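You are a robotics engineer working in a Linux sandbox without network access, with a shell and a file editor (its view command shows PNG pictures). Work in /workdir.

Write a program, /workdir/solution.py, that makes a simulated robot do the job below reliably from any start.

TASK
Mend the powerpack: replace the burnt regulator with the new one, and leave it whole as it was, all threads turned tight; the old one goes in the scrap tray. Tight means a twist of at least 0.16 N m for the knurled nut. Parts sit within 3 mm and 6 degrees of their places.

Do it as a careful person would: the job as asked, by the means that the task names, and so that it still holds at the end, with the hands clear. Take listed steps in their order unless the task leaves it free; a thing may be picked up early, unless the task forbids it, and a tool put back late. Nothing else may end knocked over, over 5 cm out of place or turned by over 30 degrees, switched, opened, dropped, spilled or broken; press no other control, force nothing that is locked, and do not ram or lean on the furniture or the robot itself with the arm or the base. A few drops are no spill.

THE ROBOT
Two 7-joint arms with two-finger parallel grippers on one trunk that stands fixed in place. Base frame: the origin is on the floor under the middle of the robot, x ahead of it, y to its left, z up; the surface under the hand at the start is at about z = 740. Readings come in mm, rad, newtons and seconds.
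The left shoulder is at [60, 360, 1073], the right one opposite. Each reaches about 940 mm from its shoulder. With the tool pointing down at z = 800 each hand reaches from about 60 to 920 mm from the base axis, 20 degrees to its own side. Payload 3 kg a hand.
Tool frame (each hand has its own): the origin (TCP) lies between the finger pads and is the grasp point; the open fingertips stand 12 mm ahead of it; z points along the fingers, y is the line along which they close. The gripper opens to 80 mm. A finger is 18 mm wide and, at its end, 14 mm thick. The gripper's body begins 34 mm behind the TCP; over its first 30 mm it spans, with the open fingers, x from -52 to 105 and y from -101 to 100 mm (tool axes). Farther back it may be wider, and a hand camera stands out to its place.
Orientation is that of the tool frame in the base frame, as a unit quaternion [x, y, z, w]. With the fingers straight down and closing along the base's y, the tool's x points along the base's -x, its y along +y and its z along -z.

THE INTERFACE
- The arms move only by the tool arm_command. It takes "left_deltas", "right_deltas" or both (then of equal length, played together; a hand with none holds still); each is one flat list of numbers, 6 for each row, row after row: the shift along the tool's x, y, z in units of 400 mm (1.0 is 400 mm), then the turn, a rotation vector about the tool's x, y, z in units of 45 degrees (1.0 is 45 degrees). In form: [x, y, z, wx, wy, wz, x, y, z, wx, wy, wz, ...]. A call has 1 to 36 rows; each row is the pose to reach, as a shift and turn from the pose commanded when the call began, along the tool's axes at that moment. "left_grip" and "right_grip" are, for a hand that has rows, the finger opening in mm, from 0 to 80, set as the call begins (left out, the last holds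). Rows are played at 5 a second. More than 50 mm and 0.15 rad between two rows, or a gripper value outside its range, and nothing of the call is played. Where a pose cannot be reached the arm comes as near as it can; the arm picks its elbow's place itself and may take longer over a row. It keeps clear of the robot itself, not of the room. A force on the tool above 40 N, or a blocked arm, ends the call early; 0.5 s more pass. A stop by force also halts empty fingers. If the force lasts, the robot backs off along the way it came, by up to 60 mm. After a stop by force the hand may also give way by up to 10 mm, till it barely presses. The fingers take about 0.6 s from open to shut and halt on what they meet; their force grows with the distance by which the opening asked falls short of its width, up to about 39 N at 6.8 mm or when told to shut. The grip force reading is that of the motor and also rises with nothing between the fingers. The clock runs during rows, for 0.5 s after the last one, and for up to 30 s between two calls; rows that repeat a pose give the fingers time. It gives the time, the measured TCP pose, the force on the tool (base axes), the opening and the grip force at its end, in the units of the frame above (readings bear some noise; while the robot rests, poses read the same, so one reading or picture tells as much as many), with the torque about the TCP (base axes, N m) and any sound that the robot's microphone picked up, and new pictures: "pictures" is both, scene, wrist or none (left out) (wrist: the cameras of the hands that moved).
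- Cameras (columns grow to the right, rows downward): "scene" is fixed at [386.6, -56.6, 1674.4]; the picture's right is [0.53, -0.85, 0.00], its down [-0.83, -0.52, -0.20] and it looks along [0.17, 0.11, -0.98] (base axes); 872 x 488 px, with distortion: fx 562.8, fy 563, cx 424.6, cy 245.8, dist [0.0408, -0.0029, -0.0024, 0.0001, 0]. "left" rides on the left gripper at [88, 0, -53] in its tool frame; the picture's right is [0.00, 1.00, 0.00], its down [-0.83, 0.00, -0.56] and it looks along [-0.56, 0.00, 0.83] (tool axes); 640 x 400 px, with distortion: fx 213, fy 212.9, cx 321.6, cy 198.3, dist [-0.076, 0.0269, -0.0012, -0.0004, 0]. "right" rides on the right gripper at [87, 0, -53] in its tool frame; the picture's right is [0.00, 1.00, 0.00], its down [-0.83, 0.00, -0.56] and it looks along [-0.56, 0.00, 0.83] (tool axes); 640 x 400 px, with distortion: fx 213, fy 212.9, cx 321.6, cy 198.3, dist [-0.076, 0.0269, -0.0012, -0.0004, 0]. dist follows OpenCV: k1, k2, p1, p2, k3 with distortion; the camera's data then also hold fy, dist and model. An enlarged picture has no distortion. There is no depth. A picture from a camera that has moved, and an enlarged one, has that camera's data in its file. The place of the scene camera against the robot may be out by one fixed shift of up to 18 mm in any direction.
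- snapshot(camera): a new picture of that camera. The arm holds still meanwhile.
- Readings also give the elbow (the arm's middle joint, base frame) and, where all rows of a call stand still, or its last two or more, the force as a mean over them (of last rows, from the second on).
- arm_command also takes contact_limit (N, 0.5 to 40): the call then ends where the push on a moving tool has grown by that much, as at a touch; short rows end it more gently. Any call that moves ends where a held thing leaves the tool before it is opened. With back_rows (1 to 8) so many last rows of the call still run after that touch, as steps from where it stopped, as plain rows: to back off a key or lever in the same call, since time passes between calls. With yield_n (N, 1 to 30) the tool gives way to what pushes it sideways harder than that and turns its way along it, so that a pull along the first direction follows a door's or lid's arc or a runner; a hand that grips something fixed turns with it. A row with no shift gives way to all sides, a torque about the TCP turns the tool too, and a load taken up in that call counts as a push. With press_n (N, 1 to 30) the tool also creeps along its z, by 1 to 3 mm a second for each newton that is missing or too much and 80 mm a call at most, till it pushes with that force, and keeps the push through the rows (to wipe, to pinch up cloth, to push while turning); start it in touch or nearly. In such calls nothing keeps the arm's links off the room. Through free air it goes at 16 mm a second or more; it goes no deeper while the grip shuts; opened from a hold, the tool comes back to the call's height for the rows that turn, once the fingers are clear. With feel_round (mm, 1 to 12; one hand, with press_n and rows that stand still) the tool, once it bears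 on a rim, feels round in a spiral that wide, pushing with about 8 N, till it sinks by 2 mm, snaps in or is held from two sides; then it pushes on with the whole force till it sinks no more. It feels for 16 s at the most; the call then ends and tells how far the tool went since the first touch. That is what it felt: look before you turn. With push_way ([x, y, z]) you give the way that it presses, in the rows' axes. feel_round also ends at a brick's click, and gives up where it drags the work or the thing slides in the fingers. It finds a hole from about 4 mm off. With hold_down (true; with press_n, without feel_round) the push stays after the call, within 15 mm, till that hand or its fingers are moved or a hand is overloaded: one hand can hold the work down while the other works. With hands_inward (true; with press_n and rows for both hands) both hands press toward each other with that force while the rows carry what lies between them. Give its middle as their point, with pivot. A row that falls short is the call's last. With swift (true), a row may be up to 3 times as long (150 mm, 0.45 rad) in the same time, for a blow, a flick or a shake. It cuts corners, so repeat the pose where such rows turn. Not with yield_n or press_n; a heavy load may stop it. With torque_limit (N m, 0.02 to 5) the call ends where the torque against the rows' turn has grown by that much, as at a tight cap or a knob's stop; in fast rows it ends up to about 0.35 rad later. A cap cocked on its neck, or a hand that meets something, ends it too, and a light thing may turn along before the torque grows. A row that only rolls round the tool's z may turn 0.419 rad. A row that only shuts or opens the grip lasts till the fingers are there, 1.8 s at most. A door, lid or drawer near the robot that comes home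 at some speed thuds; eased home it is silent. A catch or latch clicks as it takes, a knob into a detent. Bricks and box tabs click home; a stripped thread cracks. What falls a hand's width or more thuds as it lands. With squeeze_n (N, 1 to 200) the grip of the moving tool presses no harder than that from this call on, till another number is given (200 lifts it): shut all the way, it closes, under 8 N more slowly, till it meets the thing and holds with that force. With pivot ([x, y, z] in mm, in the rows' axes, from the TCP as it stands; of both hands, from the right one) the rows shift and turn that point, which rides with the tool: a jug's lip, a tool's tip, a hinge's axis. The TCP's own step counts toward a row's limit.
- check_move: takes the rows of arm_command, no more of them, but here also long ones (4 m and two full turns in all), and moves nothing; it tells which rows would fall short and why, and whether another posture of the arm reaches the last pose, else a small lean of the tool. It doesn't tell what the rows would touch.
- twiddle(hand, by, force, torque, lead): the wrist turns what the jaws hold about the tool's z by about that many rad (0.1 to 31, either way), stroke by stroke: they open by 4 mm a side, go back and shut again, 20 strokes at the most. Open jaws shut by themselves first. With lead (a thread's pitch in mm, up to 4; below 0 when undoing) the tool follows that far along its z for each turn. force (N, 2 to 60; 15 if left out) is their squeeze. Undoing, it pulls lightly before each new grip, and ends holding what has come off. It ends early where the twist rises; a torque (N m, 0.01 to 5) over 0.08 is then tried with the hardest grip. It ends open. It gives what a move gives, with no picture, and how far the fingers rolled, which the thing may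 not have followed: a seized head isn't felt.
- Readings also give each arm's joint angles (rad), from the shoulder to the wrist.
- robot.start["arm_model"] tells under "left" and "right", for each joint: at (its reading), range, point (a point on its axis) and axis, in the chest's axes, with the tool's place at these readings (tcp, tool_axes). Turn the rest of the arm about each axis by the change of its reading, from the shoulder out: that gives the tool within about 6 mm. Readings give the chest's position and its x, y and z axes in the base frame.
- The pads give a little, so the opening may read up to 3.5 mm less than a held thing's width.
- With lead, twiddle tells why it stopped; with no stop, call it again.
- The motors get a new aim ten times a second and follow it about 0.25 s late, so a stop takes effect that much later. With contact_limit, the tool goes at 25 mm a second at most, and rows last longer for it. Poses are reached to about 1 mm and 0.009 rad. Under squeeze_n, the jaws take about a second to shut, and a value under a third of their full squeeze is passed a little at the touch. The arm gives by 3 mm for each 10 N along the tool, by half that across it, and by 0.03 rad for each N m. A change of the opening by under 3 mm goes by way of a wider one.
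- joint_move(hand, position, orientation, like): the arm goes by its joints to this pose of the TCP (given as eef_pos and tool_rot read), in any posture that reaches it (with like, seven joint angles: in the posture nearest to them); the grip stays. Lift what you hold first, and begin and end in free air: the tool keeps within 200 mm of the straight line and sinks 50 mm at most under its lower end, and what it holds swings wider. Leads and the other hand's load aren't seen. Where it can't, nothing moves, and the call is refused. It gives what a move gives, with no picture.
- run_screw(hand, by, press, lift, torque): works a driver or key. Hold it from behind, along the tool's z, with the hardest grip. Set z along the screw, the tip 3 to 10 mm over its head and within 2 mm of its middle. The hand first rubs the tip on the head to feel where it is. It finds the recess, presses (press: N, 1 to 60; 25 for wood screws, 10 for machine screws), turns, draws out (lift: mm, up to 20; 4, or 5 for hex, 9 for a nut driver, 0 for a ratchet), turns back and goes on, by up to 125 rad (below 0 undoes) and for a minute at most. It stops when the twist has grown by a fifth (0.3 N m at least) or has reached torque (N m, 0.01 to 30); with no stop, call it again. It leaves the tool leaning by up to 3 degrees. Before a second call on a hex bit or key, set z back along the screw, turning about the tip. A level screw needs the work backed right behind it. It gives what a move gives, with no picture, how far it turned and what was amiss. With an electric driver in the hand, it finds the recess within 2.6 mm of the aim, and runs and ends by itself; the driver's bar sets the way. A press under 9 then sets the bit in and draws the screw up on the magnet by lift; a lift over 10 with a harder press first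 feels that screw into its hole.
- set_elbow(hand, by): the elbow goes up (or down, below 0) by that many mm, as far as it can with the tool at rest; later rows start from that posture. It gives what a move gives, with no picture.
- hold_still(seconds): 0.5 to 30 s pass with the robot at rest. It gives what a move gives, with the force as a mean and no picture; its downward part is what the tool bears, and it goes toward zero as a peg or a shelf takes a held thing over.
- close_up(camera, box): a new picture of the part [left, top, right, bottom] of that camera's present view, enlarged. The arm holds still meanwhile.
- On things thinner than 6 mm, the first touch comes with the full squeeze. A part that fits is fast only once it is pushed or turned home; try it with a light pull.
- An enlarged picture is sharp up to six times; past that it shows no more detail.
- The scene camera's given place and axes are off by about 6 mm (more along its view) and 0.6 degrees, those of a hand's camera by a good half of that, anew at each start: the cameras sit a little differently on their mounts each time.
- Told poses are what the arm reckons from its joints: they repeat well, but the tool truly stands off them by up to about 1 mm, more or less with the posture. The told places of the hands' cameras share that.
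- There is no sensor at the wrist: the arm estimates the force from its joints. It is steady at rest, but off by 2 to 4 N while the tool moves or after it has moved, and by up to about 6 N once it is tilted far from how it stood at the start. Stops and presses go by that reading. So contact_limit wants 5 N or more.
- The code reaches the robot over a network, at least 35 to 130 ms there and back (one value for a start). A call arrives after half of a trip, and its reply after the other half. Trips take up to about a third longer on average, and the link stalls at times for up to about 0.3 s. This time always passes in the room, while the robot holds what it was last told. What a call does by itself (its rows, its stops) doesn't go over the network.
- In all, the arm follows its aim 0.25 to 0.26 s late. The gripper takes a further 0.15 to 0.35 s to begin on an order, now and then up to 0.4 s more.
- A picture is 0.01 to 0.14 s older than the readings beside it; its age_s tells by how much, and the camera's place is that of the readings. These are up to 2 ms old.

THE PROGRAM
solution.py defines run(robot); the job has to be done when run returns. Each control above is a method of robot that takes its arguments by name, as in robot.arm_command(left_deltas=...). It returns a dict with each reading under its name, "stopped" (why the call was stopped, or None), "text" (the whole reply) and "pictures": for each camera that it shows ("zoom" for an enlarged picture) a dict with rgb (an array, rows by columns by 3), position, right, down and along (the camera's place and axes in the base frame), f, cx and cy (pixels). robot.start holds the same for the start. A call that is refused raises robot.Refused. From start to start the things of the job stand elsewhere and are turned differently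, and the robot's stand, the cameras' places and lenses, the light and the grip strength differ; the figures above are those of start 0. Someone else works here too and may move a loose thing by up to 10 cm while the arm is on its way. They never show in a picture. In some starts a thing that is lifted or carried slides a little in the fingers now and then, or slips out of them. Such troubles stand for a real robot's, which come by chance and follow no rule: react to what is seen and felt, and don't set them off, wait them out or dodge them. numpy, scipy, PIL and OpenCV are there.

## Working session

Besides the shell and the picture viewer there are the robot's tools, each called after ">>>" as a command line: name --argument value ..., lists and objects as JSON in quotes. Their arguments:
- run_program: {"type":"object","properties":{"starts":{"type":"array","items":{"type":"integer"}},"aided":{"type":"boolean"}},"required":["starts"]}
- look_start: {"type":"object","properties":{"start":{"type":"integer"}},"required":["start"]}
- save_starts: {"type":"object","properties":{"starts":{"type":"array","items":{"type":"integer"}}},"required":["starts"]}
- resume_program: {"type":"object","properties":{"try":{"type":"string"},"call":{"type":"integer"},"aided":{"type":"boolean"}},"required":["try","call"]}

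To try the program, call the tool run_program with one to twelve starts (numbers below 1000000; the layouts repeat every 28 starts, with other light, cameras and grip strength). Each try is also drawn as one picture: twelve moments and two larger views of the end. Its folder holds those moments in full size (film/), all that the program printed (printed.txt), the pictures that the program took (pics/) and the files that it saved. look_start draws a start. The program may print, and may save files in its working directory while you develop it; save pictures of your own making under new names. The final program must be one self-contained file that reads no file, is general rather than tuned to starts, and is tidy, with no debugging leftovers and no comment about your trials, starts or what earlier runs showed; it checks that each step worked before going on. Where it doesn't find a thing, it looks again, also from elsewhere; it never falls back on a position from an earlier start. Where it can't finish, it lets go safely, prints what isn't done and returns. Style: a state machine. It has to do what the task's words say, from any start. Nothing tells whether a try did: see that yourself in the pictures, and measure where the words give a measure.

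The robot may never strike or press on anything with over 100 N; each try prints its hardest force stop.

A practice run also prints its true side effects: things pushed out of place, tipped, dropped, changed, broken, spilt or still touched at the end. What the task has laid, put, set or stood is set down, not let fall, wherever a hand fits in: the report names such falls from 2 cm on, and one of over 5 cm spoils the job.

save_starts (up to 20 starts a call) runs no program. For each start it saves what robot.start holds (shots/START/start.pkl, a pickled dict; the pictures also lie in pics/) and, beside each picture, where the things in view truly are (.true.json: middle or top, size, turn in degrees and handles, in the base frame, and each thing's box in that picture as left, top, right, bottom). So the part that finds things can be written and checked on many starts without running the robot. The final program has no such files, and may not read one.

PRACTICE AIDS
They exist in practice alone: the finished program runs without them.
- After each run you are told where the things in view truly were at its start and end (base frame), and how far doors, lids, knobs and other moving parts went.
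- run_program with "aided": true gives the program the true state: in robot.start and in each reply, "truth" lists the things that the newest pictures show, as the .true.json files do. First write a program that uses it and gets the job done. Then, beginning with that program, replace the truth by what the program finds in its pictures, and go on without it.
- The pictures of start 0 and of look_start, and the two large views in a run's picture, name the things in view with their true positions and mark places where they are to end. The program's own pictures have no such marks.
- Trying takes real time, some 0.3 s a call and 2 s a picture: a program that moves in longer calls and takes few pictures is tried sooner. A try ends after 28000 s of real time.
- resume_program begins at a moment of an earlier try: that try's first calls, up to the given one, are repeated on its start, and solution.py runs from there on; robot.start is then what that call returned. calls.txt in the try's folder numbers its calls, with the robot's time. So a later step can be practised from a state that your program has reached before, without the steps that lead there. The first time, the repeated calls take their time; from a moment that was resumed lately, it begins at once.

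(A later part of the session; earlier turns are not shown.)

View /workdir/view/sc0.png

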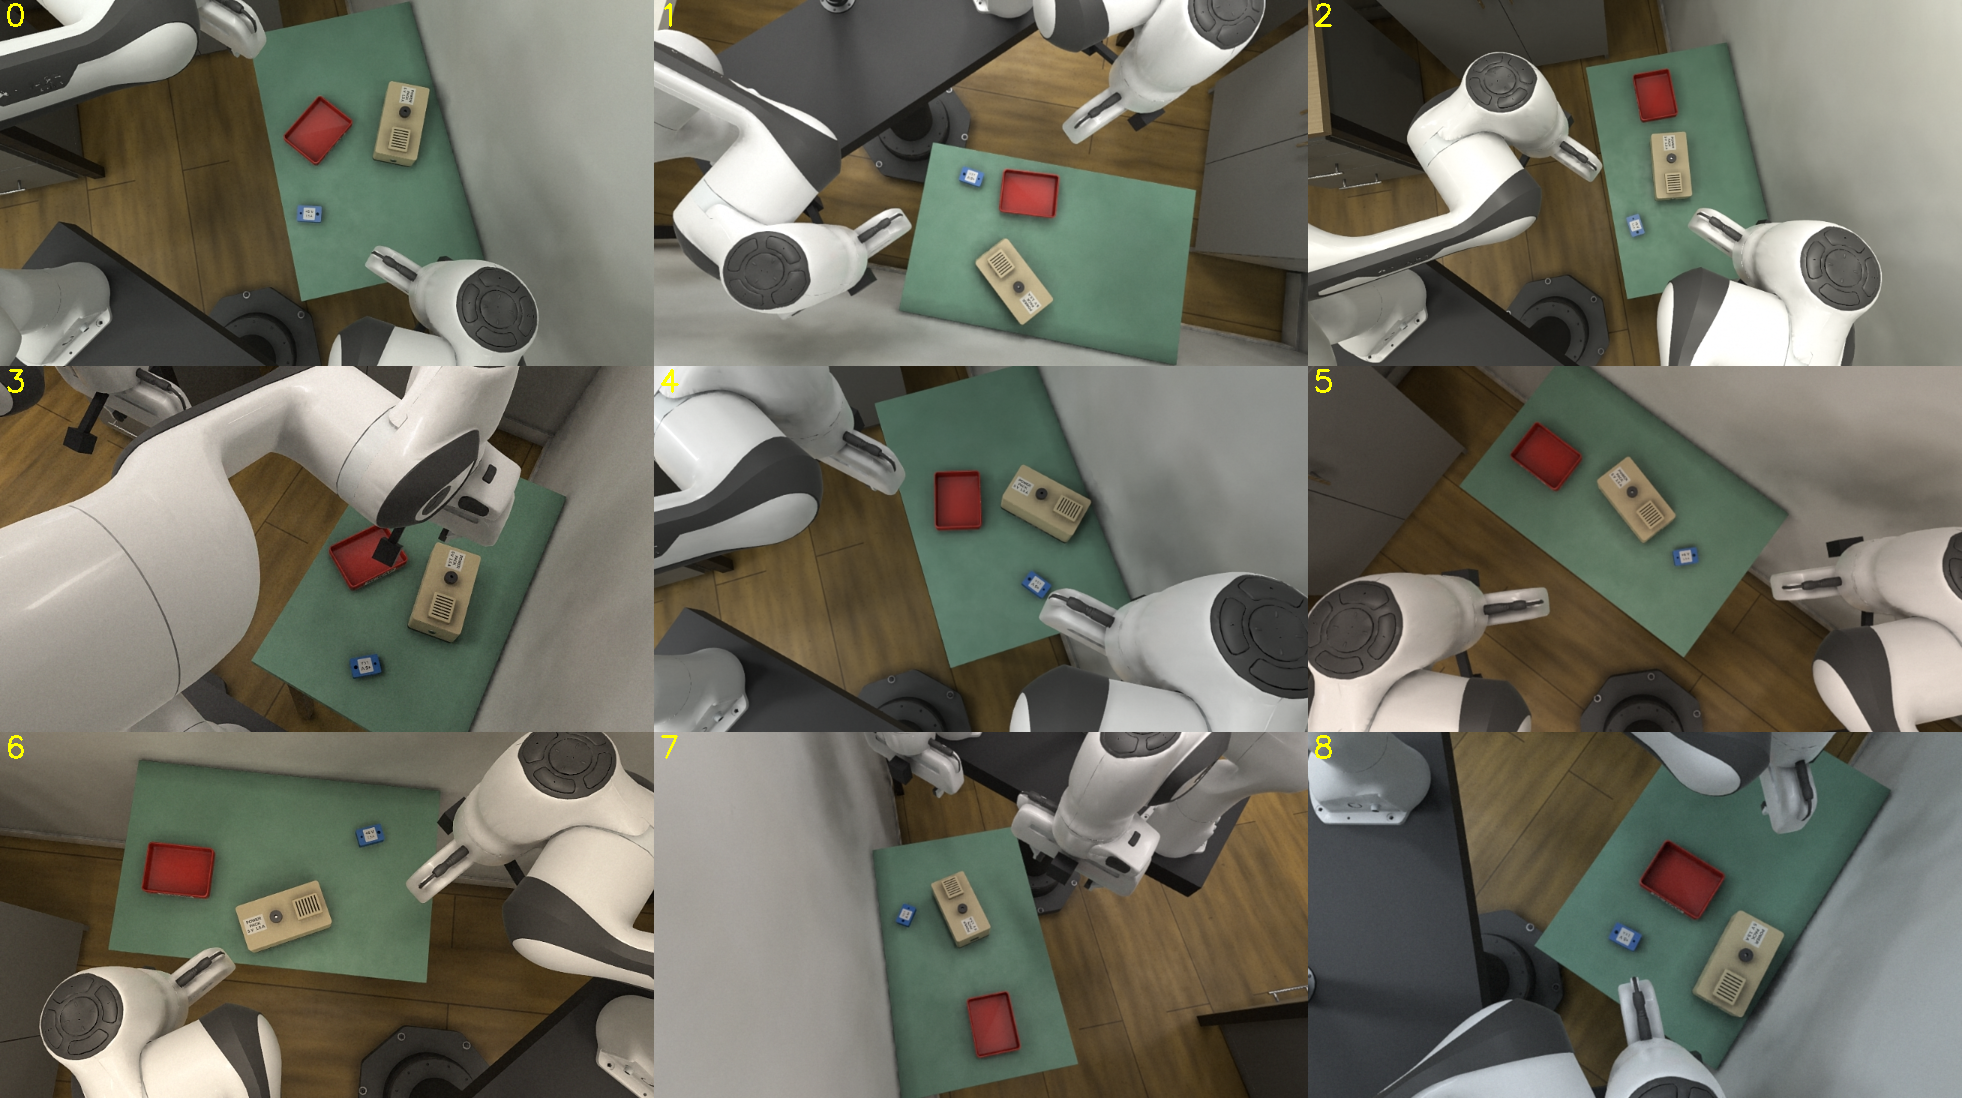

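View /workdir/view/sc9.png

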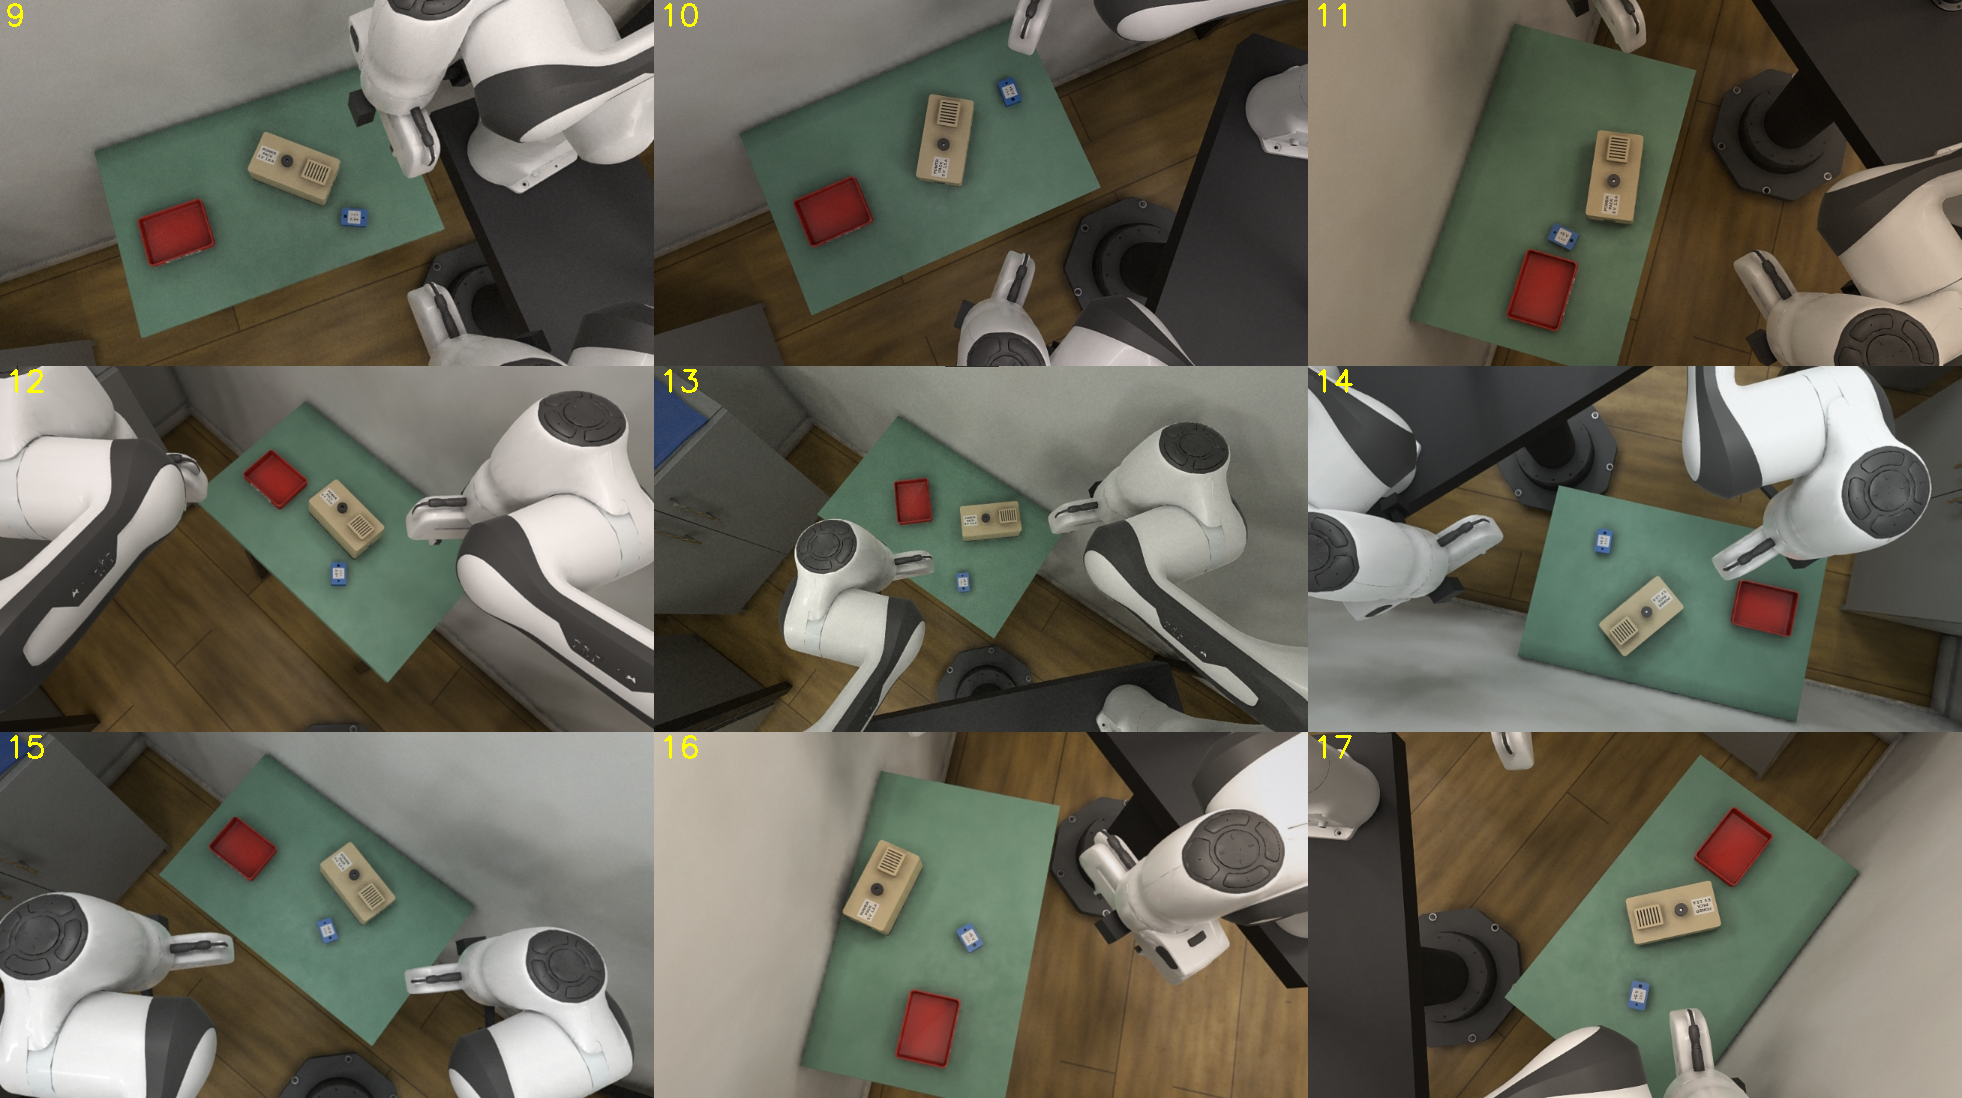

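View /workdir/view/sc18.png

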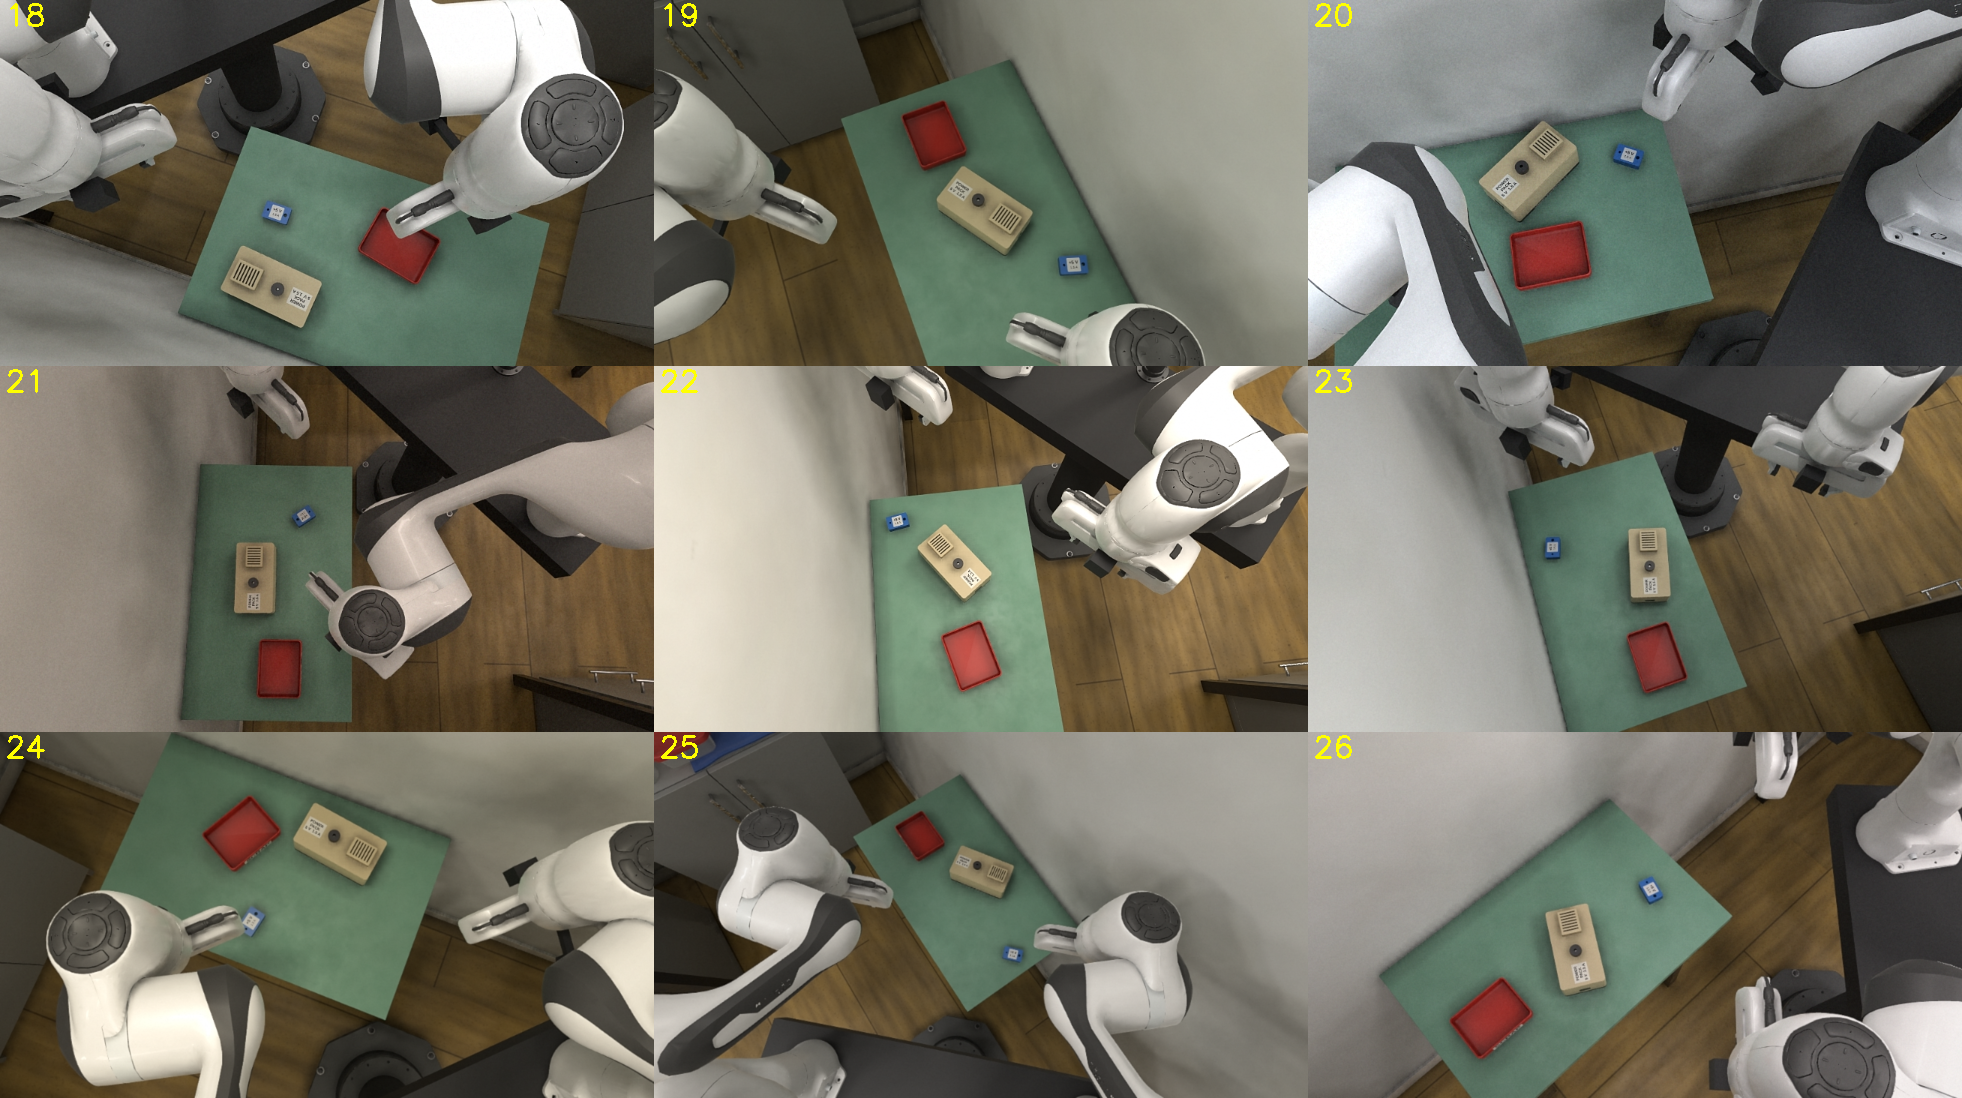

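```bash
cd /workdir; mkdir -p dev; cat > dev/base.py <<'EOF'
import math, pickle
import numpy as np
import cv2
from scipy.spatial.transform import Rotation as Rot

def down(yaw_deg):
    """tool pointing down, tool x along the heading yaw"""
    a=math.radians(yaw_deg)
    x=np.array([math.cos(a),math.sin(a),0.]); z=np.array([0,0,-1.])
    return np.column_stack([x,np.cross(z,x),z])

class Arm:
    def __init__(s,robot,hand):
        s.r=robot; s.h=hand; s.last=robot.start; s.n=0
    @property
    def p(s): return np.array(s.last[s.h+'_eef_pos'],float)
    @property
    def R(s): return Rot.from_quat(s.last[s.h+'_tool_rot']).as_matrix()
    def rows(s,p,R,step=40,ang=0.12):
        d=s.R.T@(np.array(p,float)-s.p); w=Rot.from_matrix(s.R.T@R).as_rotvec()
        n=max(1,math.ceil(np.linalg.norm(d)/step),math.ceil(np.linalg.norm(w)/ang))
        return [np.r_[d*k/n/400,w*k/n/(math.pi/4)] for k in range(1,n+1)]
    def go(s,p,R=None,grip=None,step=40,quiet=False,**kw):
        R=s.R if R is None else R
        while True:
            rows=s.rows(p,R,step)
            a={s.h+'_deltas':[float(v) for r in rows[:36] for v in r]}
            if grip is not None: a[s.h+'_grip']=grip
            s.last=s.r.arm_command(**a,**kw)
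            if not quiet: s.show('go '+str(np.round(p,1)))
            if len(rows)<=36 or s.last['stopped']: return s.last
    def show(s,t=''):
        l=s.last;h=s.h
        print(t,'| t',l['clock'],'p',l[h+'_eef_pos'],'q',l[h+'_tool_rot'],'F',l[h+'_wrist_force'],'T',l[h+'_ft_torque'],'gap',l[h+'_finger_gap'],l[h+'_gripper_force'],'J',l[h+'_joint angles'],'stop',l['stopped'])
        extra=[x for x in l['text'].split('\n') if not x.startswith(('left_','right_','chest','clock'))]
        if extra: print('   ',extra)
    def snap(s,name,cam=None):
        r=s.r.snapshot(camera=cam or s.h); pic=r['pictures'][cam or s.h]
        pickle.dump(dict(pic=pic,p=s.p,R=s.R,truth=r.get('truth')),open(name+'.pkl','wb')); return pic
    def zoom(s,name,box,cam=None):
        r=s.r.close_up(camera=cam or s.h,box=[int(b) for b in box]); pic=r['pictures']['zoom']
        pickle.dump(dict(pic=pic,p=s.p,R=s.R,truth=r.get('truth')),open(name+'.pkl','wb')); 
        print(name,{k:(v if k!='rgb' else v.shape) for k,v in pic.items()})
        return pic

def project(pic,P):
    d=np.atleast_2d(P)-pic['position']
    x=d@pic['right']/(d@pic['along']); y=d@pic['down']/(d@pic['along'])
    k=pic.get('dist')
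    if k is not None:
        r2=x*x+y*y; g=1+k[0]*r2+k[1]*r2**2+k[4]*r2**3
        x,y=x*g+2*k[2]*x*y+k[3]*(r2+2*x*x), y*g+k[2]*(r2+2*y*y)+2*k[3]*x*y
    return np.c_[pic['cx']+pic['f']*x,pic['cy']+pic.get('fy',pic['f'])*y]
def truth(r):
    t=r['truth']
    if isinstance(t,dict) and 'things' in t: t=t['things']
    return {x['name']:x for x in t}
EOF
cat dev/base.py > solution.py; cat >> solution.py <<'EOF'

def run(robot):
    print(robot.start['truth'])
    print([m for m in dir(robot) if not m.startswith('_')])
    a=Arm(robot,'right')
    P=np.array([638,-39,805.]); N=np.array([652,-38,820.]); G=np.array([394,18,756.])
    a.go([620,-39,920],down(180))
    pic=a.snap('a'); u,v=project(pic,P)[0]
    a.zoom('az',[u-130,v-130,u+130,v+130])
    a.go([640,-39,880],down(180))
    pic=a.snap('b'); u,v=project(pic,N)[0]
    a.zoom('bz',[u-50,v-40,u+50,v+40])
    a.go([640,-20,880],down(140))
    pic=a.snap('c'); u,v=project(pic,P)[0]
    a.zoom('cz',[u-130,v-130,u+130,v+130])
    a.go([500,0,920],down(180))
    a.go([440,18,830],down(180))
    pic=a.snap('d'); u,v=project(pic,G)[0]
    a.zoom('dz',[u-70,v-60,u+70,v+60])
    a.zoom('fz',[180,220,460,380])
    a.go([440,18,830],down(180),grip=0)
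    pic=a.snap('e')
    a.zoom('ez',[270,220,370,320])
EOF
```

```text
(no output)
```

>>> run_program --starts '[1]' --aided true

```text
start 1: the program ran to its end; ended at 11 s after 17 calls; force stops 0; side effects: none; picture: runs/003_start1/film.png
truly, at the start (base frame, mm): powerpack base middle [638.0, -39.0, 776.0], turned -177.0 degrees; new regulator middle [394.0, 18.0, 748.0], turned -143.0 degrees; powerpack cover middle [638.0, -39.0, 785.0], turned -177.0 degrees; knurled nut middle [652.0, -38.0, 812.0], turned -177.0 degrees; scrap top [503.0, 105.0, 744.0], turned -131.0 degrees; scrap tray middle [503.0, 105.0, 752.0], turned -131.0 degrees
truly, at the end (base frame, mm): powerpack base middle [638.0, -39.0, 776.0], turned -177.0 degrees; new regulator middle [394.0, 18.0, 748.0], turned -143.0 degrees; powerpack cover middle [638.0, -39.0, 785.0], turned -177.0 degrees; knurled nut middle [652.0, -38.0, 812.0], turned -177.0 degrees; scrap top [503.0, 105.0, 744.0], turned -131.0 degrees; scrap tray middle [503.0, 105.0, 752.0], turned -131.0 degrees
76, 1.756, -0.133, 0.815, 0.583] stop None
    ["right joints allow a turn about the tool's z of: [2.094, -4.712]"]
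bz {'position': array([554.4, -40. , 933.5]), 'right': array([-0.0015,  1.    ,  0.    ]), 'down': array([0.8275, 0.0013, 0.5615]), 'along': array([ 5.615e-01,  8.000e-04, -8.275e-01]), 'f': 1044.0, 'cx': 307.7, 'cy': 80.3, 'age_s': 0.052, 'rgb': (397, 640, 3)}
go [640 -20 880] | t 5.4 p [640.0, -20.6, 879.3] q [0.344, 0.939, 0.001, 0.002] F [0.5, 0.0, 0.4] T [-0.04, 0.08, 0.06] gap 79.9 0.1 J [0.485, 0.599, 0.049, 1.723, -0.038, 0.817, 1.255] stop None
    ["right joints allow a turn about the tool's z of: [1.222, -5.411]"]
cz {'position': array([573.6,  35.1, 932.2]), 'right': array([0.6441, 0.7649, 0.0031]), 'down': array([ 0.6311, -0.5337,  0.563 ]), 'along': array([ 0.4322, -0.3606, -0.8265]), 'f': 309.2, 'cx': 353.5, 'cy': 180.9, 'age_s': 0.042, 'rgb': (397, 640, 3)}
go [500   0 920] | t 7.5 p [499.9, -0.4, 919.8] q [-0.002, 1.0, 0.0, 0.002] F [0.8, 1.5, -2.1] T [-0.11, 0.05, -0.03] gap 79.9 0.2 J [0.469, 0.267, 0.218, 2.149, -0.089, 0.731, 0.742] stop None
    ["right joints allow a turn about the tool's z of: [1.396, -4.887]"]
go [440  18 830] | t 8.7 p [439.9, 18.8, 830.2] q [0.0, 1.0, -0.001, 0.001] F [1.3, 0.3, -1.0] T [0.08, 0.2, 0.13] gap 79.9 0.0 J [0.564, 0.389, 0.206, 2.265, -0.166, 0.501, 0.901] stop None
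    ["right joints allow a turn about the tool's z of: [1.92, -5.061]"]
dz {'position': array([353.5,  18.3, 883.1]), 'right': array([-3.e-04,  1.e+00, -6.e-04]), 'down': array([8.267e-01, 7.000e-04, 5.626e-01]), 'along': array([ 5.626e-01, -3.000e-04, -8.267e-01]), 'f': 684.0, 'cx': 325.0, 'cy': 410.6, 'age_s': 0.049, 'rgb': (397, 640, 3)}
fz {'position': array([353.6,  18.3, 883.1]), 'right': array([-3.e-04,  1.e+00, -6.e-04]), 'down': array([8.268e-01, 6.000e-04, 5.624e-01]), 'along': array([ 5.624e-01, -3.000e-04, -8.268e-01]), 'f': 459.8, 'cx': 323.2, 'cy': -33.5, 'age_s': 0.035, 'rgb': (397, 640, 3)}
go [440  18 830] | t 10.4 p [440.2, 18.6, 830.3] q [0.003, 1.0, 0.003, -0.003] F [1.4, 1.3, -0.4] T [0.03, 0.05, 0.13] gap 0.0 28.8 J [0.553, 0.389, 0.215, 2.265, -0.15, 0.503, 0.892] stop None
    ["right joints allow a turn about the tool's z of: [1.92, -5.061]"]
ez {'position': array([354.4,  18.5, 883.9]), 'right': array([0.007 , 1.    , 0.0049]), 'down': array([ 0.8311, -0.0085,  0.556 ]), 'along': array([ 5.562e-01,  2.000e-04, -8.311e-01]), 'f': 815.8, 'cx': 326.1, 'cy': -83.5, 'age_s': 0.053, 'rgb': (397, 640, 3)}
```

```bash
cd /workdir; ls -R runs/003_start1 | head -70; cat runs/003_start1/printed.txt | cut -c1-400; cat runs/003_start1/calls.txt | cut -c1-200
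```

```text
runs/003_start1:
a.pkl
az.pkl
b.pkl
bz.pkl
c.pkl
calls.txt
cz.pkl
d.pkl
dz.pkl
e.pkl
ez.pkl
film
film.png
fz.pkl
pics
printed.txt
solution.py

runs/003_start1/film:
00_0s.png
01_0s.png
02_5s.png
03_5s.png
04_5s.png
05_5s.png
06_10s.png
07_10s.png
08_10s.png
09_10s.png
10_11s.png
11_11s.png

runs/003_start1/pics:
000_left.json
000_left.png
000_right.json
000_right.png
000_scene.json
000_scene.png
002_right.json
002_right.png
003_zoom.json
003_zoom.png
005_right.json
005_right.png
006_zoom.json
006_zoom.png
009_right.json
009_right.png
010_zoom.json
010_zoom.png
013_right.json
013_right.png
014_zoom.json
014_zoom.png
015_zoom.json
015_zoom.png
017_right.json
017_right.png
019_zoom.json
019_zoom.png
[{'name': 'powerpack base', 'centre': [638.0, -39.0, 776.0], 'size': [164.0, 88.0, 72.0], 'yaw': -177.0, 'tilt': 0, 'foot_top_z': [740.0, 812.0]}, {'name': 'new regulator', 'centre': [394.0, 18.0, 748.0], 'size': [52.0, 34.0, 16.0], 'yaw': -143.0, 'tilt': 0, 'foot_top_z': [740.0, 756.0]}, {'name': 'powerpack cover', 'centre': [638.0, -39.0, 785.0], 'size': [164.0, 88.0, 66.0], 'yaw': -177.0, 'tilt
['Refused', 'start']
go [620 -39 920] | t 2.2 p [619.1, -38.7, 919.8] q [-0.001, 1.0, -0.001, -0.002] F [2.0, -1.2, 0.2] T [0.07, 0.25, -0.02] gap 79.9 0.2 J [0.346, 0.471, 0.194, 1.827, -0.117, 0.859, 0.593] stop None
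    ["right joints allow a turn about the tool's z of: [1.571, -4.712]"]
az {'position': array([533.8, -39.3, 972.3]), 'right': array([-0.0017,  1.    , -0.0013]), 'down': array([0.8282, 0.0021, 0.5605]), 'along': array([ 5.605e-01, -1.000e-04, -8.282e-01]), 'f': 310.5, 'cx': 320.6, 'cy': 210.6, 'age_s': 0.036, 'rgb': (397, 640, 3)}
go [640 -39 880] | t 3.4 p [640.8, -39.4, 880.6] q [-0.001, 1.0, 0.0, -0.001] F [1.9, -0.8, 0.4] T [0.24, 0.38, 0.02] gap 79.9 0.0 J [0.346, 0.583, 0.176, 1.756, -0.133, 0.815, 0.583] stop None
    ["right joints allow a turn about the tool's z of: [2.094, -4.712]"]
bz {'position': array([554.4, -40. , 933.5]), 'right': array([-0.0015,  1.    ,  0.    ]), 'down': array([0.8275, 0.0013, 0.5615]), 'along': array([ 5.615e-01,  8.000e-04, -8.275e-01]), 'f': 1044.0, 'cx': 307.7, 'cy': 80.3, 'age_s': 0.052, 'rgb': (397, 640, 3)}
go [640 -20 880] | t 5.4 p [640.0, -20.6, 879.3] q [0.344, 0.939, 0.001, 0.002] F [0.5, 0.0, 0.4] T [-0.04, 0.08, 0.06] gap 79.9 0.1 J [0.485, 0.599, 0.049, 1.723, -0.038, 0.817, 1.255] stop None
    ["right joints allow a turn about the tool's z of: [1.222, -5.411]"]
cz {'position': array([573.6,  35.1, 932.2]), 'right': array([0.6441, 0.7649, 0.0031]), 'down': array([ 0.6311, -0.5337,  0.563 ]), 'along': array([ 0.4322, -0.3606, -0.8265]), 'f': 309.2, 'cx': 353.5, 'cy': 180.9, 'age_s': 0.042, 'rgb': (397, 640, 3)}
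go [500   0 920] | t 7.5 p [499.9, -0.4, 919.8] q [-0.002, 1.0, 0.0, 0.002] F [0.8, 1.5, -2.1] T [-0.11, 0.05, -0.03] gap 79.9 0.2 J [0.469, 0.267, 0.218, 2.149, -0.089, 0.731, 0.742] stop None
    ["right joints allow a turn about the tool's z of: [1.396, -4.887]"]
go [440  18 830] | t 8.7 p [439.9, 18.8, 830.2] q [0.0, 1.0, -0.001, 0.001] F [1.3, 0.3, -1.0] T [0.08, 0.2, 0.13] gap 79.9 0.0 J [0.564, 0.389, 0.206, 2.265, -0.166, 0.501, 0.901] stop None
    ["right joints allow a turn about the tool's z of: [1.92, -5.061]"]
dz {'position': array([353.5,  18.3, 883.1]), 'right': array([-3.e-04,  1.e+00, -6.e-04]), 'down': array([8.267e-01, 7.000e-04, 5.626e-01]), 'along': array([ 5.626e-01, -3.000e-04, -8.267e-01]), 'f': 684.0, 'cx': 325.0, 'cy': 410.6, 'age_s': 0.049, 'rgb': (397, 640, 3)}
fz {'position': array([353.6,  18.3, 883.1]), 'right': array([-3.e-04,  1.e+00, -6.e-04]), 'down': array([8.268e-01, 6.000e-04, 5.624e-01]), 'along': array([ 5.624e-01, -3.000e-04, -8.268e-01]), 'f': 459.8, 'cx': 323.2, 'cy': -33.5, 'age_s': 0.035, 'rgb': (397, 640, 3)}
go [440  18 830] | t 10.4 p [440.2, 18.6, 830.3] q [0.003, 1.0, 0.003, -0.003] F [1.4, 1.3, -0.4] T [0.03, 0.05, 0.13] gap 0.0 28.8 J [0.553, 0.389, 0.215, 2.265, -0.15, 0.503, 0.892] stop None
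    ["right joints allow a turn about the tool's z of: [1.92, -5.061]"]
ez {'position': array([354.4,  18.5, 883.9]), 'right': array([0.007 , 1.    , 0.0049]), 'down': array([ 0.8311, -0.0085,  0.556 ]), 'along': array([ 5.562e-01,  2.000e-04, -8.311e-01]), 'f': 815.8, 'cx': 326.1, 'cy': -83.5, 'age_s': 0.053, 'rgb': (397, 640, 3)}
1 2.2 s arm_command
2 2.3 s snapshot
3 2.4 s close_up
4 3.4 s arm_command
5 3.5 s snapshot
6 3.6 s close_up
7 5.4 s arm_command
8 5.5 s snapshot
9 5.6 s close_up
10 7.5 s arm_command
11 8.7 s arm_command
12 8.8 s snapshot
13 8.9 s close_up
14 9.0 s close_up
15 10.4 s arm_command
16 10.5 s snapshot
17 10.6 s close_up
```

View /workdir/runs/003_start1/film.png

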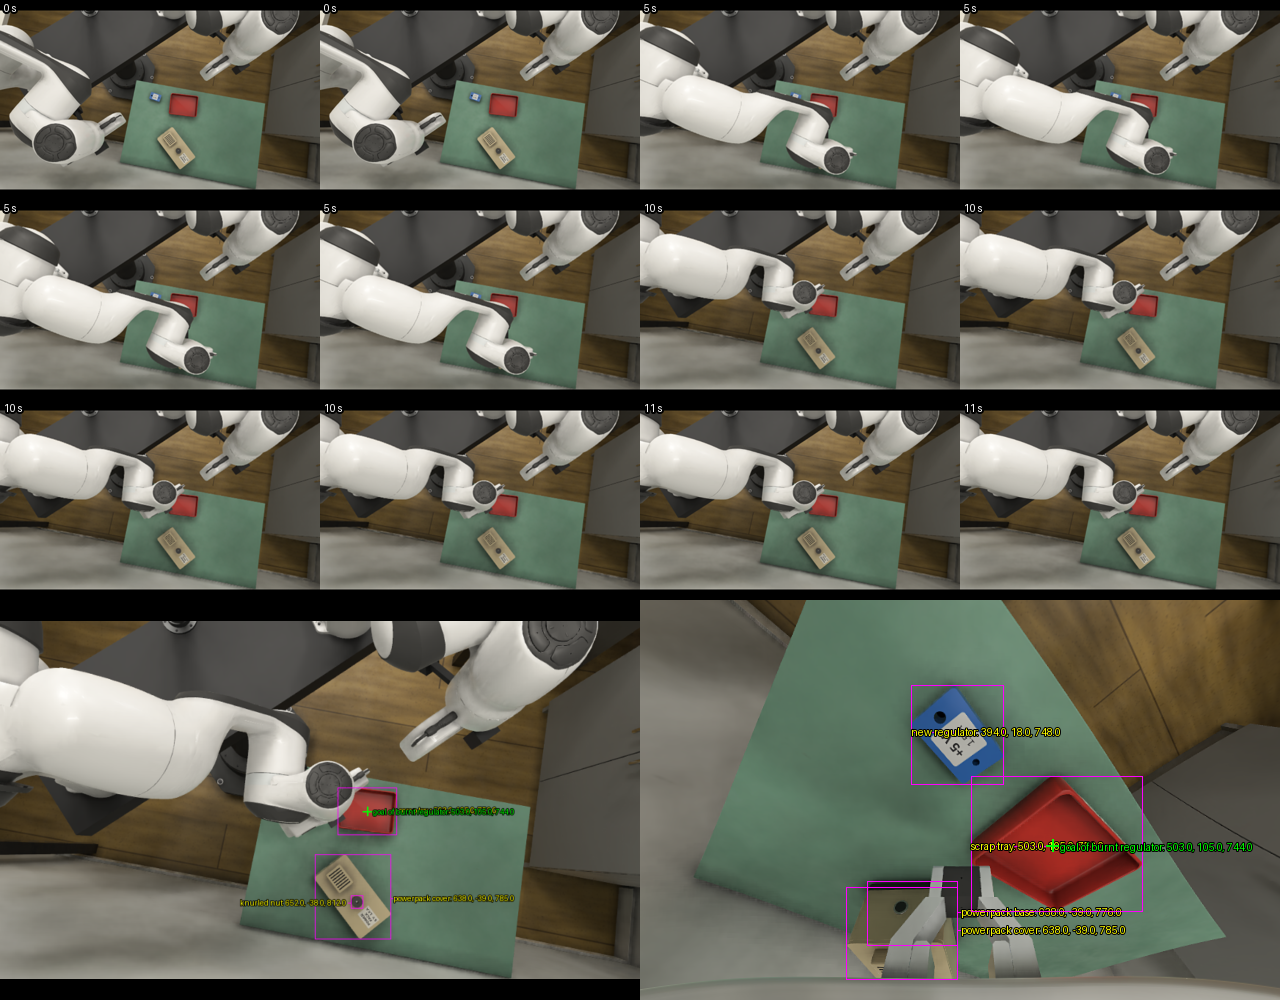

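```bash
cd /workdir; cat > dev/mont.py <<'EOF'
import sys,cv2,numpy as np,os
out=sys.argv[1]; cols=int(sys.argv[2]); sc=float(sys.argv[3]); ims=[]
for f in sys.argv[4:]:
    im=cv2.imread(f); im=cv2.resize(im,(int(640*sc),int(400*sc)),interpolation=cv2.INTER_AREA)
    cv2.putText(im,os.path.basename(f)[:-4],(4,16),0,0.5,(0,255,255),1); ims.append(im)
while len(ims)%cols: ims.append(np.zeros_like(ims[0]))
cv2.imwrite(out,np.vstack([np.hstack(ims[i:i+cols]) for i in range(0,len(ims),cols)]))
EOF
cd runs/003_start1/pics; python3 /workdir/dev/mont.py /workdir/view/m.png 3 1 002_right.png 003_zoom.png 005_right.png 006_zoom.png 010_zoom.png 014_zoom.png 015_zoom.png 017_right.png 019_zoom.png
```

```text
(no output)
```

View /workdir/view/m.png

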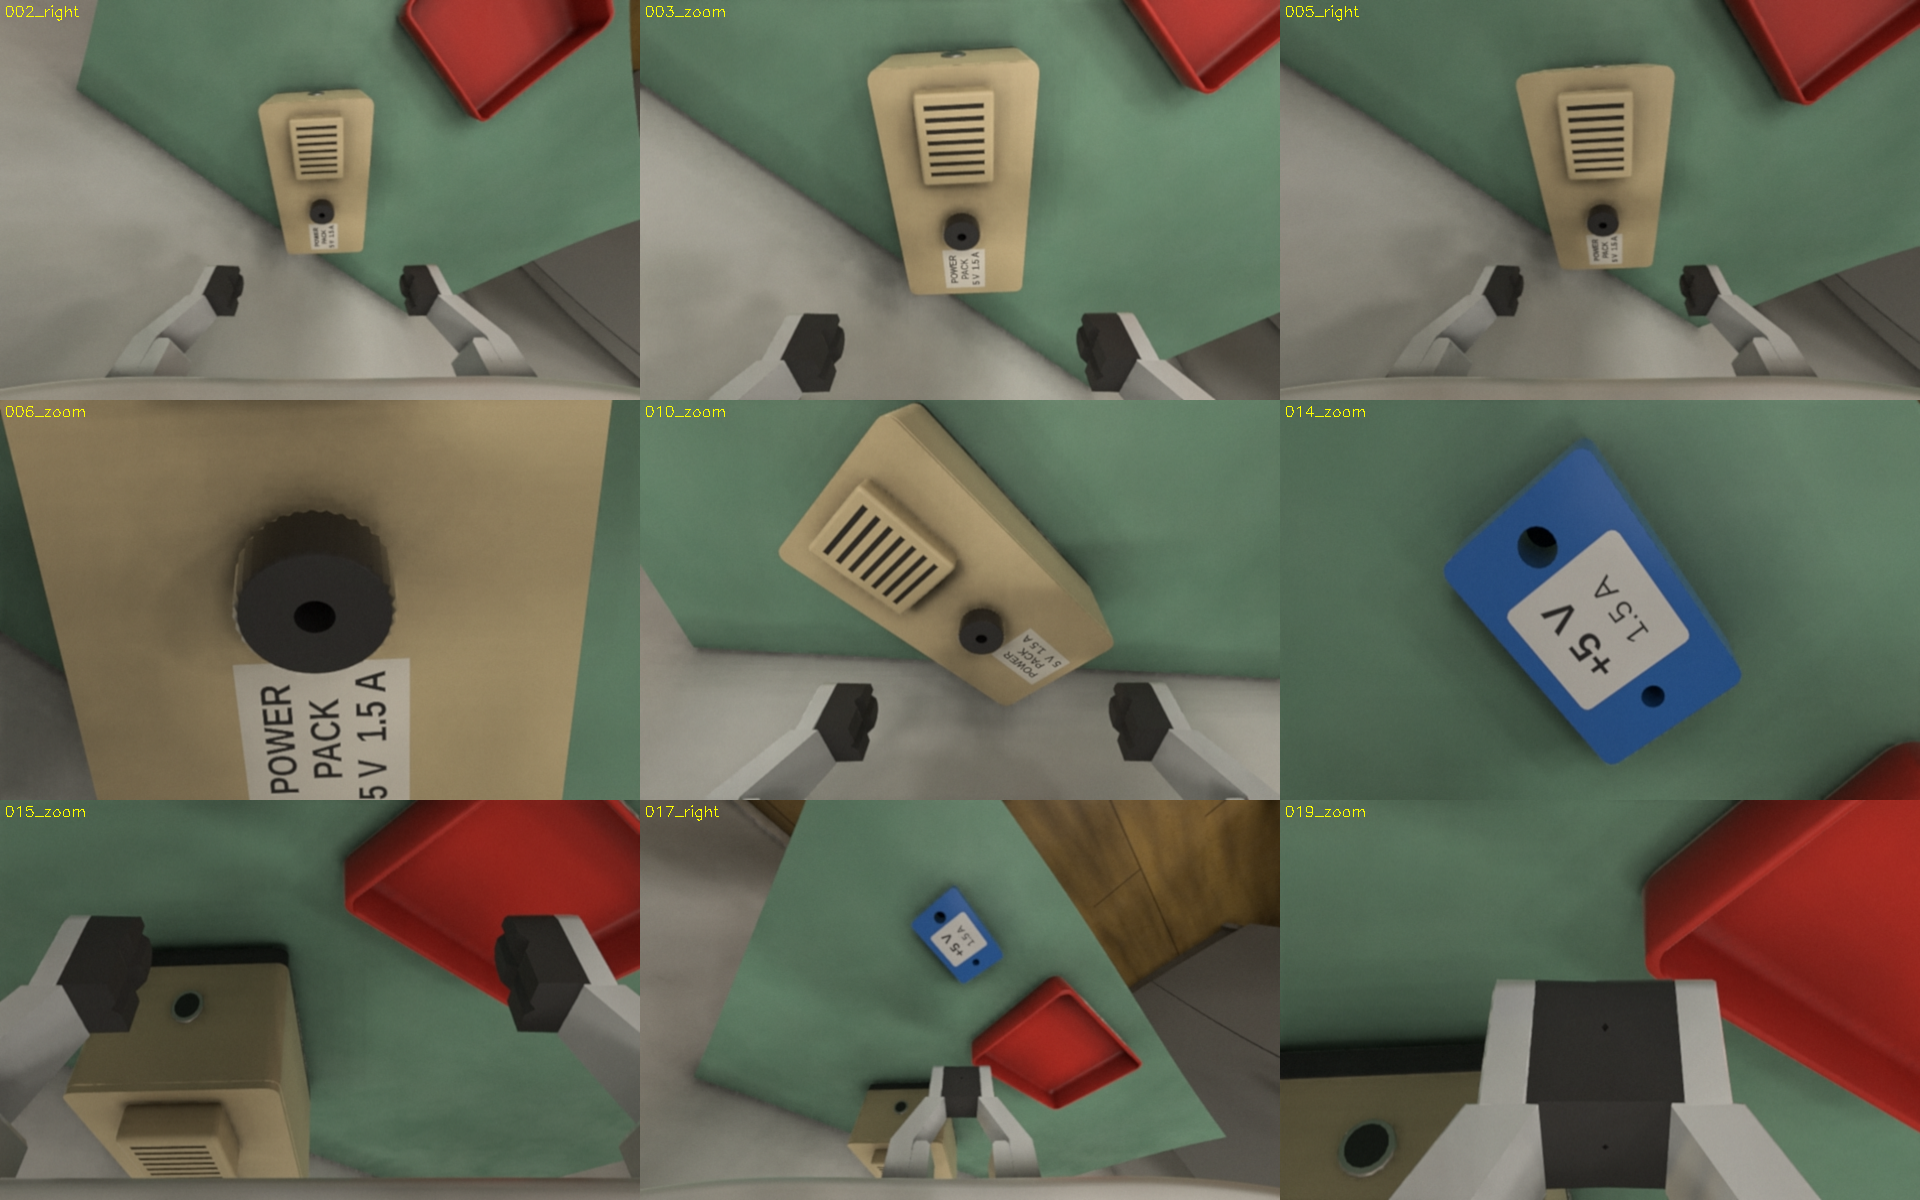

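```bash
cd /workdir; cat > dev/rect.py <<'EOF'
import sys; sys.path.insert(0,'/workdir/dev')
from base import *
def rect(pic,c,yaw,z,hx,hy,res,grid=10):
    a=math.radians(yaw); ex=np.array([math.cos(a),math.sin(a),0]); ey=np.array([-math.sin(a),math.cos(a),0])
    xs=np.arange(-hx,hx,res); ys=np.arange(hy,-hy,-res)
    X,Y=np.meshgrid(xs,ys)
    P=np.array([c[0],c[1],z])+X.reshape(-1,1)*ex+Y.reshape(-1,1)*ey
    uv=project(pic,P).astype(np.float32).reshape(X.shape+(2,))
    im=cv2.remap(pic['rgb'],uv[...,0],uv[...,1],cv2.INTER_CUBIC)[...,::-1].copy()
    if grid:
      for x in np.arange(-(hx//grid)*grid,hx,grid):
        for y in np.arange(-(hy//grid)*grid,hy,grid):
            cv2.circle(im,(int(round((x+hx)/res)),int(round((hy-y)/res))),2 if (x==0 or y==0) else 1,(0,0,255) if (x%50==0 and y%50==0) else (0,255,255),-1)
    return im
def L(f): return pickle.load(open(f,'rb'))
EOF
python3 -c "
import sys; sys.path.insert(0,'dev')
from rect import *
d='runs/003_start1/'
a=rect(L(d+'az.pkl')['pic'],[638,-39],-177,818,100,60,0.25)
b=rect(L(d+'az.pkl')['pic'],[638,-39],-177,805,100,60,0.25)
c=rect(L(d+'cz.pkl')['pic'],[638,-39],-177,818,100,60,0.25)
e=rect(L(d+'dz.pkl')['pic'],[394,18],-143,756,40,24,0.1,5)
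cv2.imwrite('view/m.png',np.vstack([np.hstack([a,b]),np.hstack([c,e])]))
"
```

```text
(no output)
```

View /workdir/view/m.png

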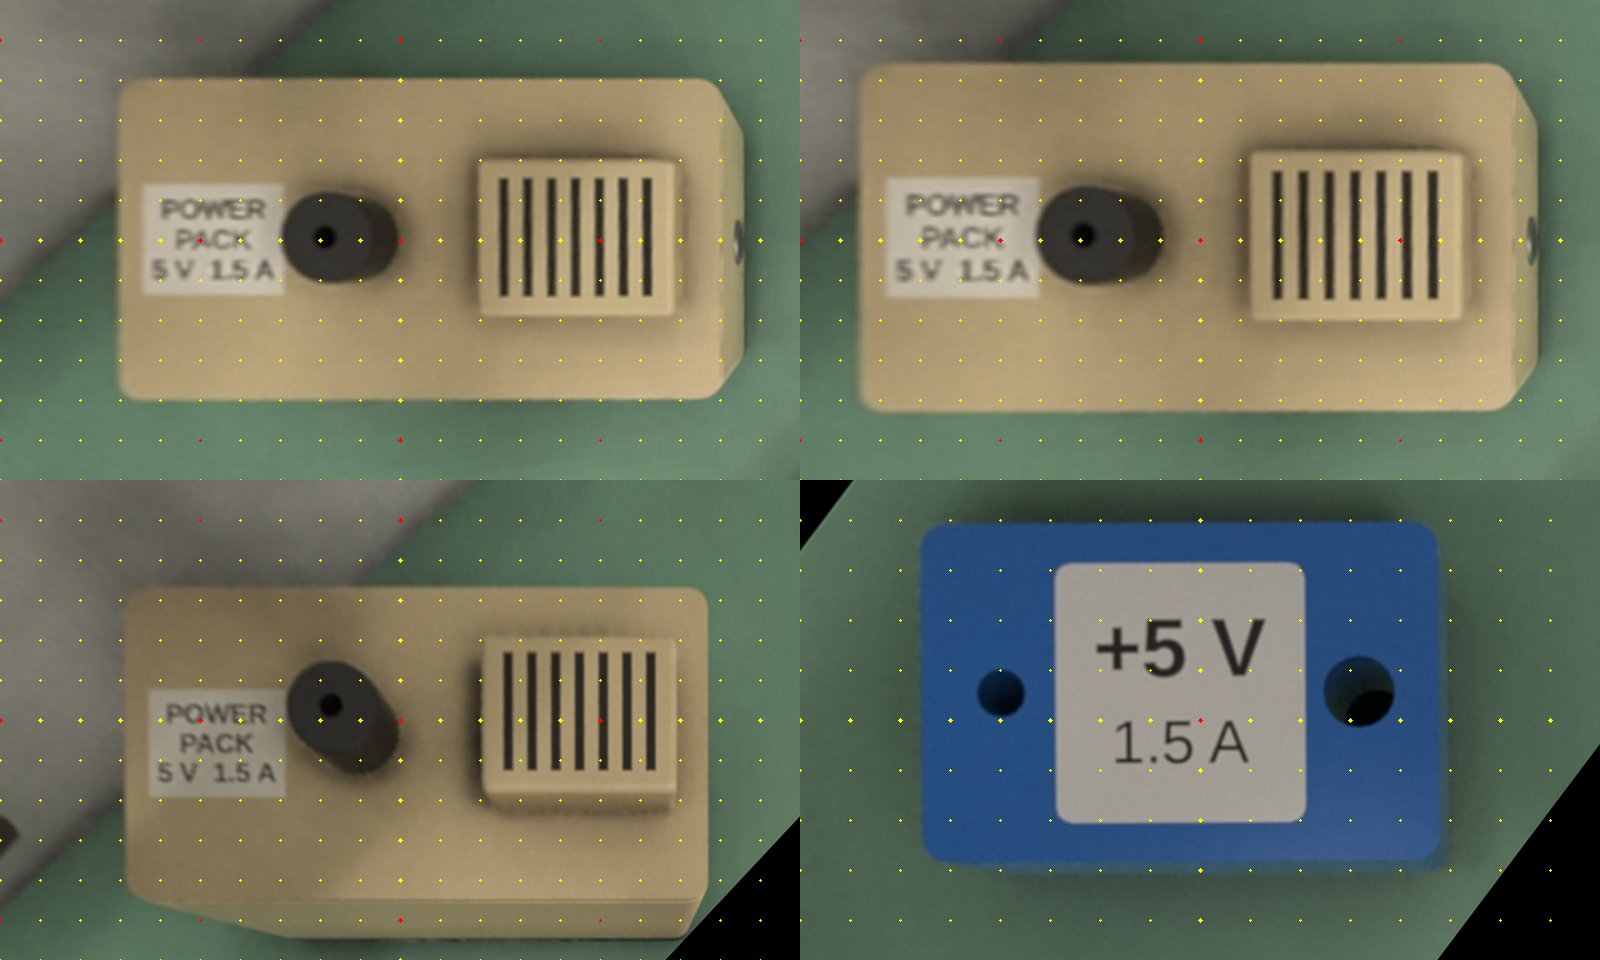

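```bash
cd /workdir; cat dev/base.py > solution.py; cat >> solution.py <<'EOF'

def run(robot):
    a=Arm(robot,'right')
    P=np.array([638,-39,805.]); N=np.array([652,-38.3,820.]); G=np.array([394,18,756.])
    a.go([652,-38.3,860],down(183),grip=36)
    a.go([652,-38.3,835],down(183))
    a.go([652,-38.3,819],down(183),contact_limit=8)
    pic=a.snap('a'); a.zoom('az',[250,220,390,330])
    for i in range(6):
        a.last=robot.twiddle(hand='right',by=-6.3,force=25,lead=-1.0)
        a.show('tw'); print(truth(robot.snapshot(camera='right')).get('knurled nut'))
        if a.last['right_gripper_force']>5: break
    print(a.last['text'])
    a.zoom('bz',[250,220,390,330])
EOF
```

```text
(no output)
```

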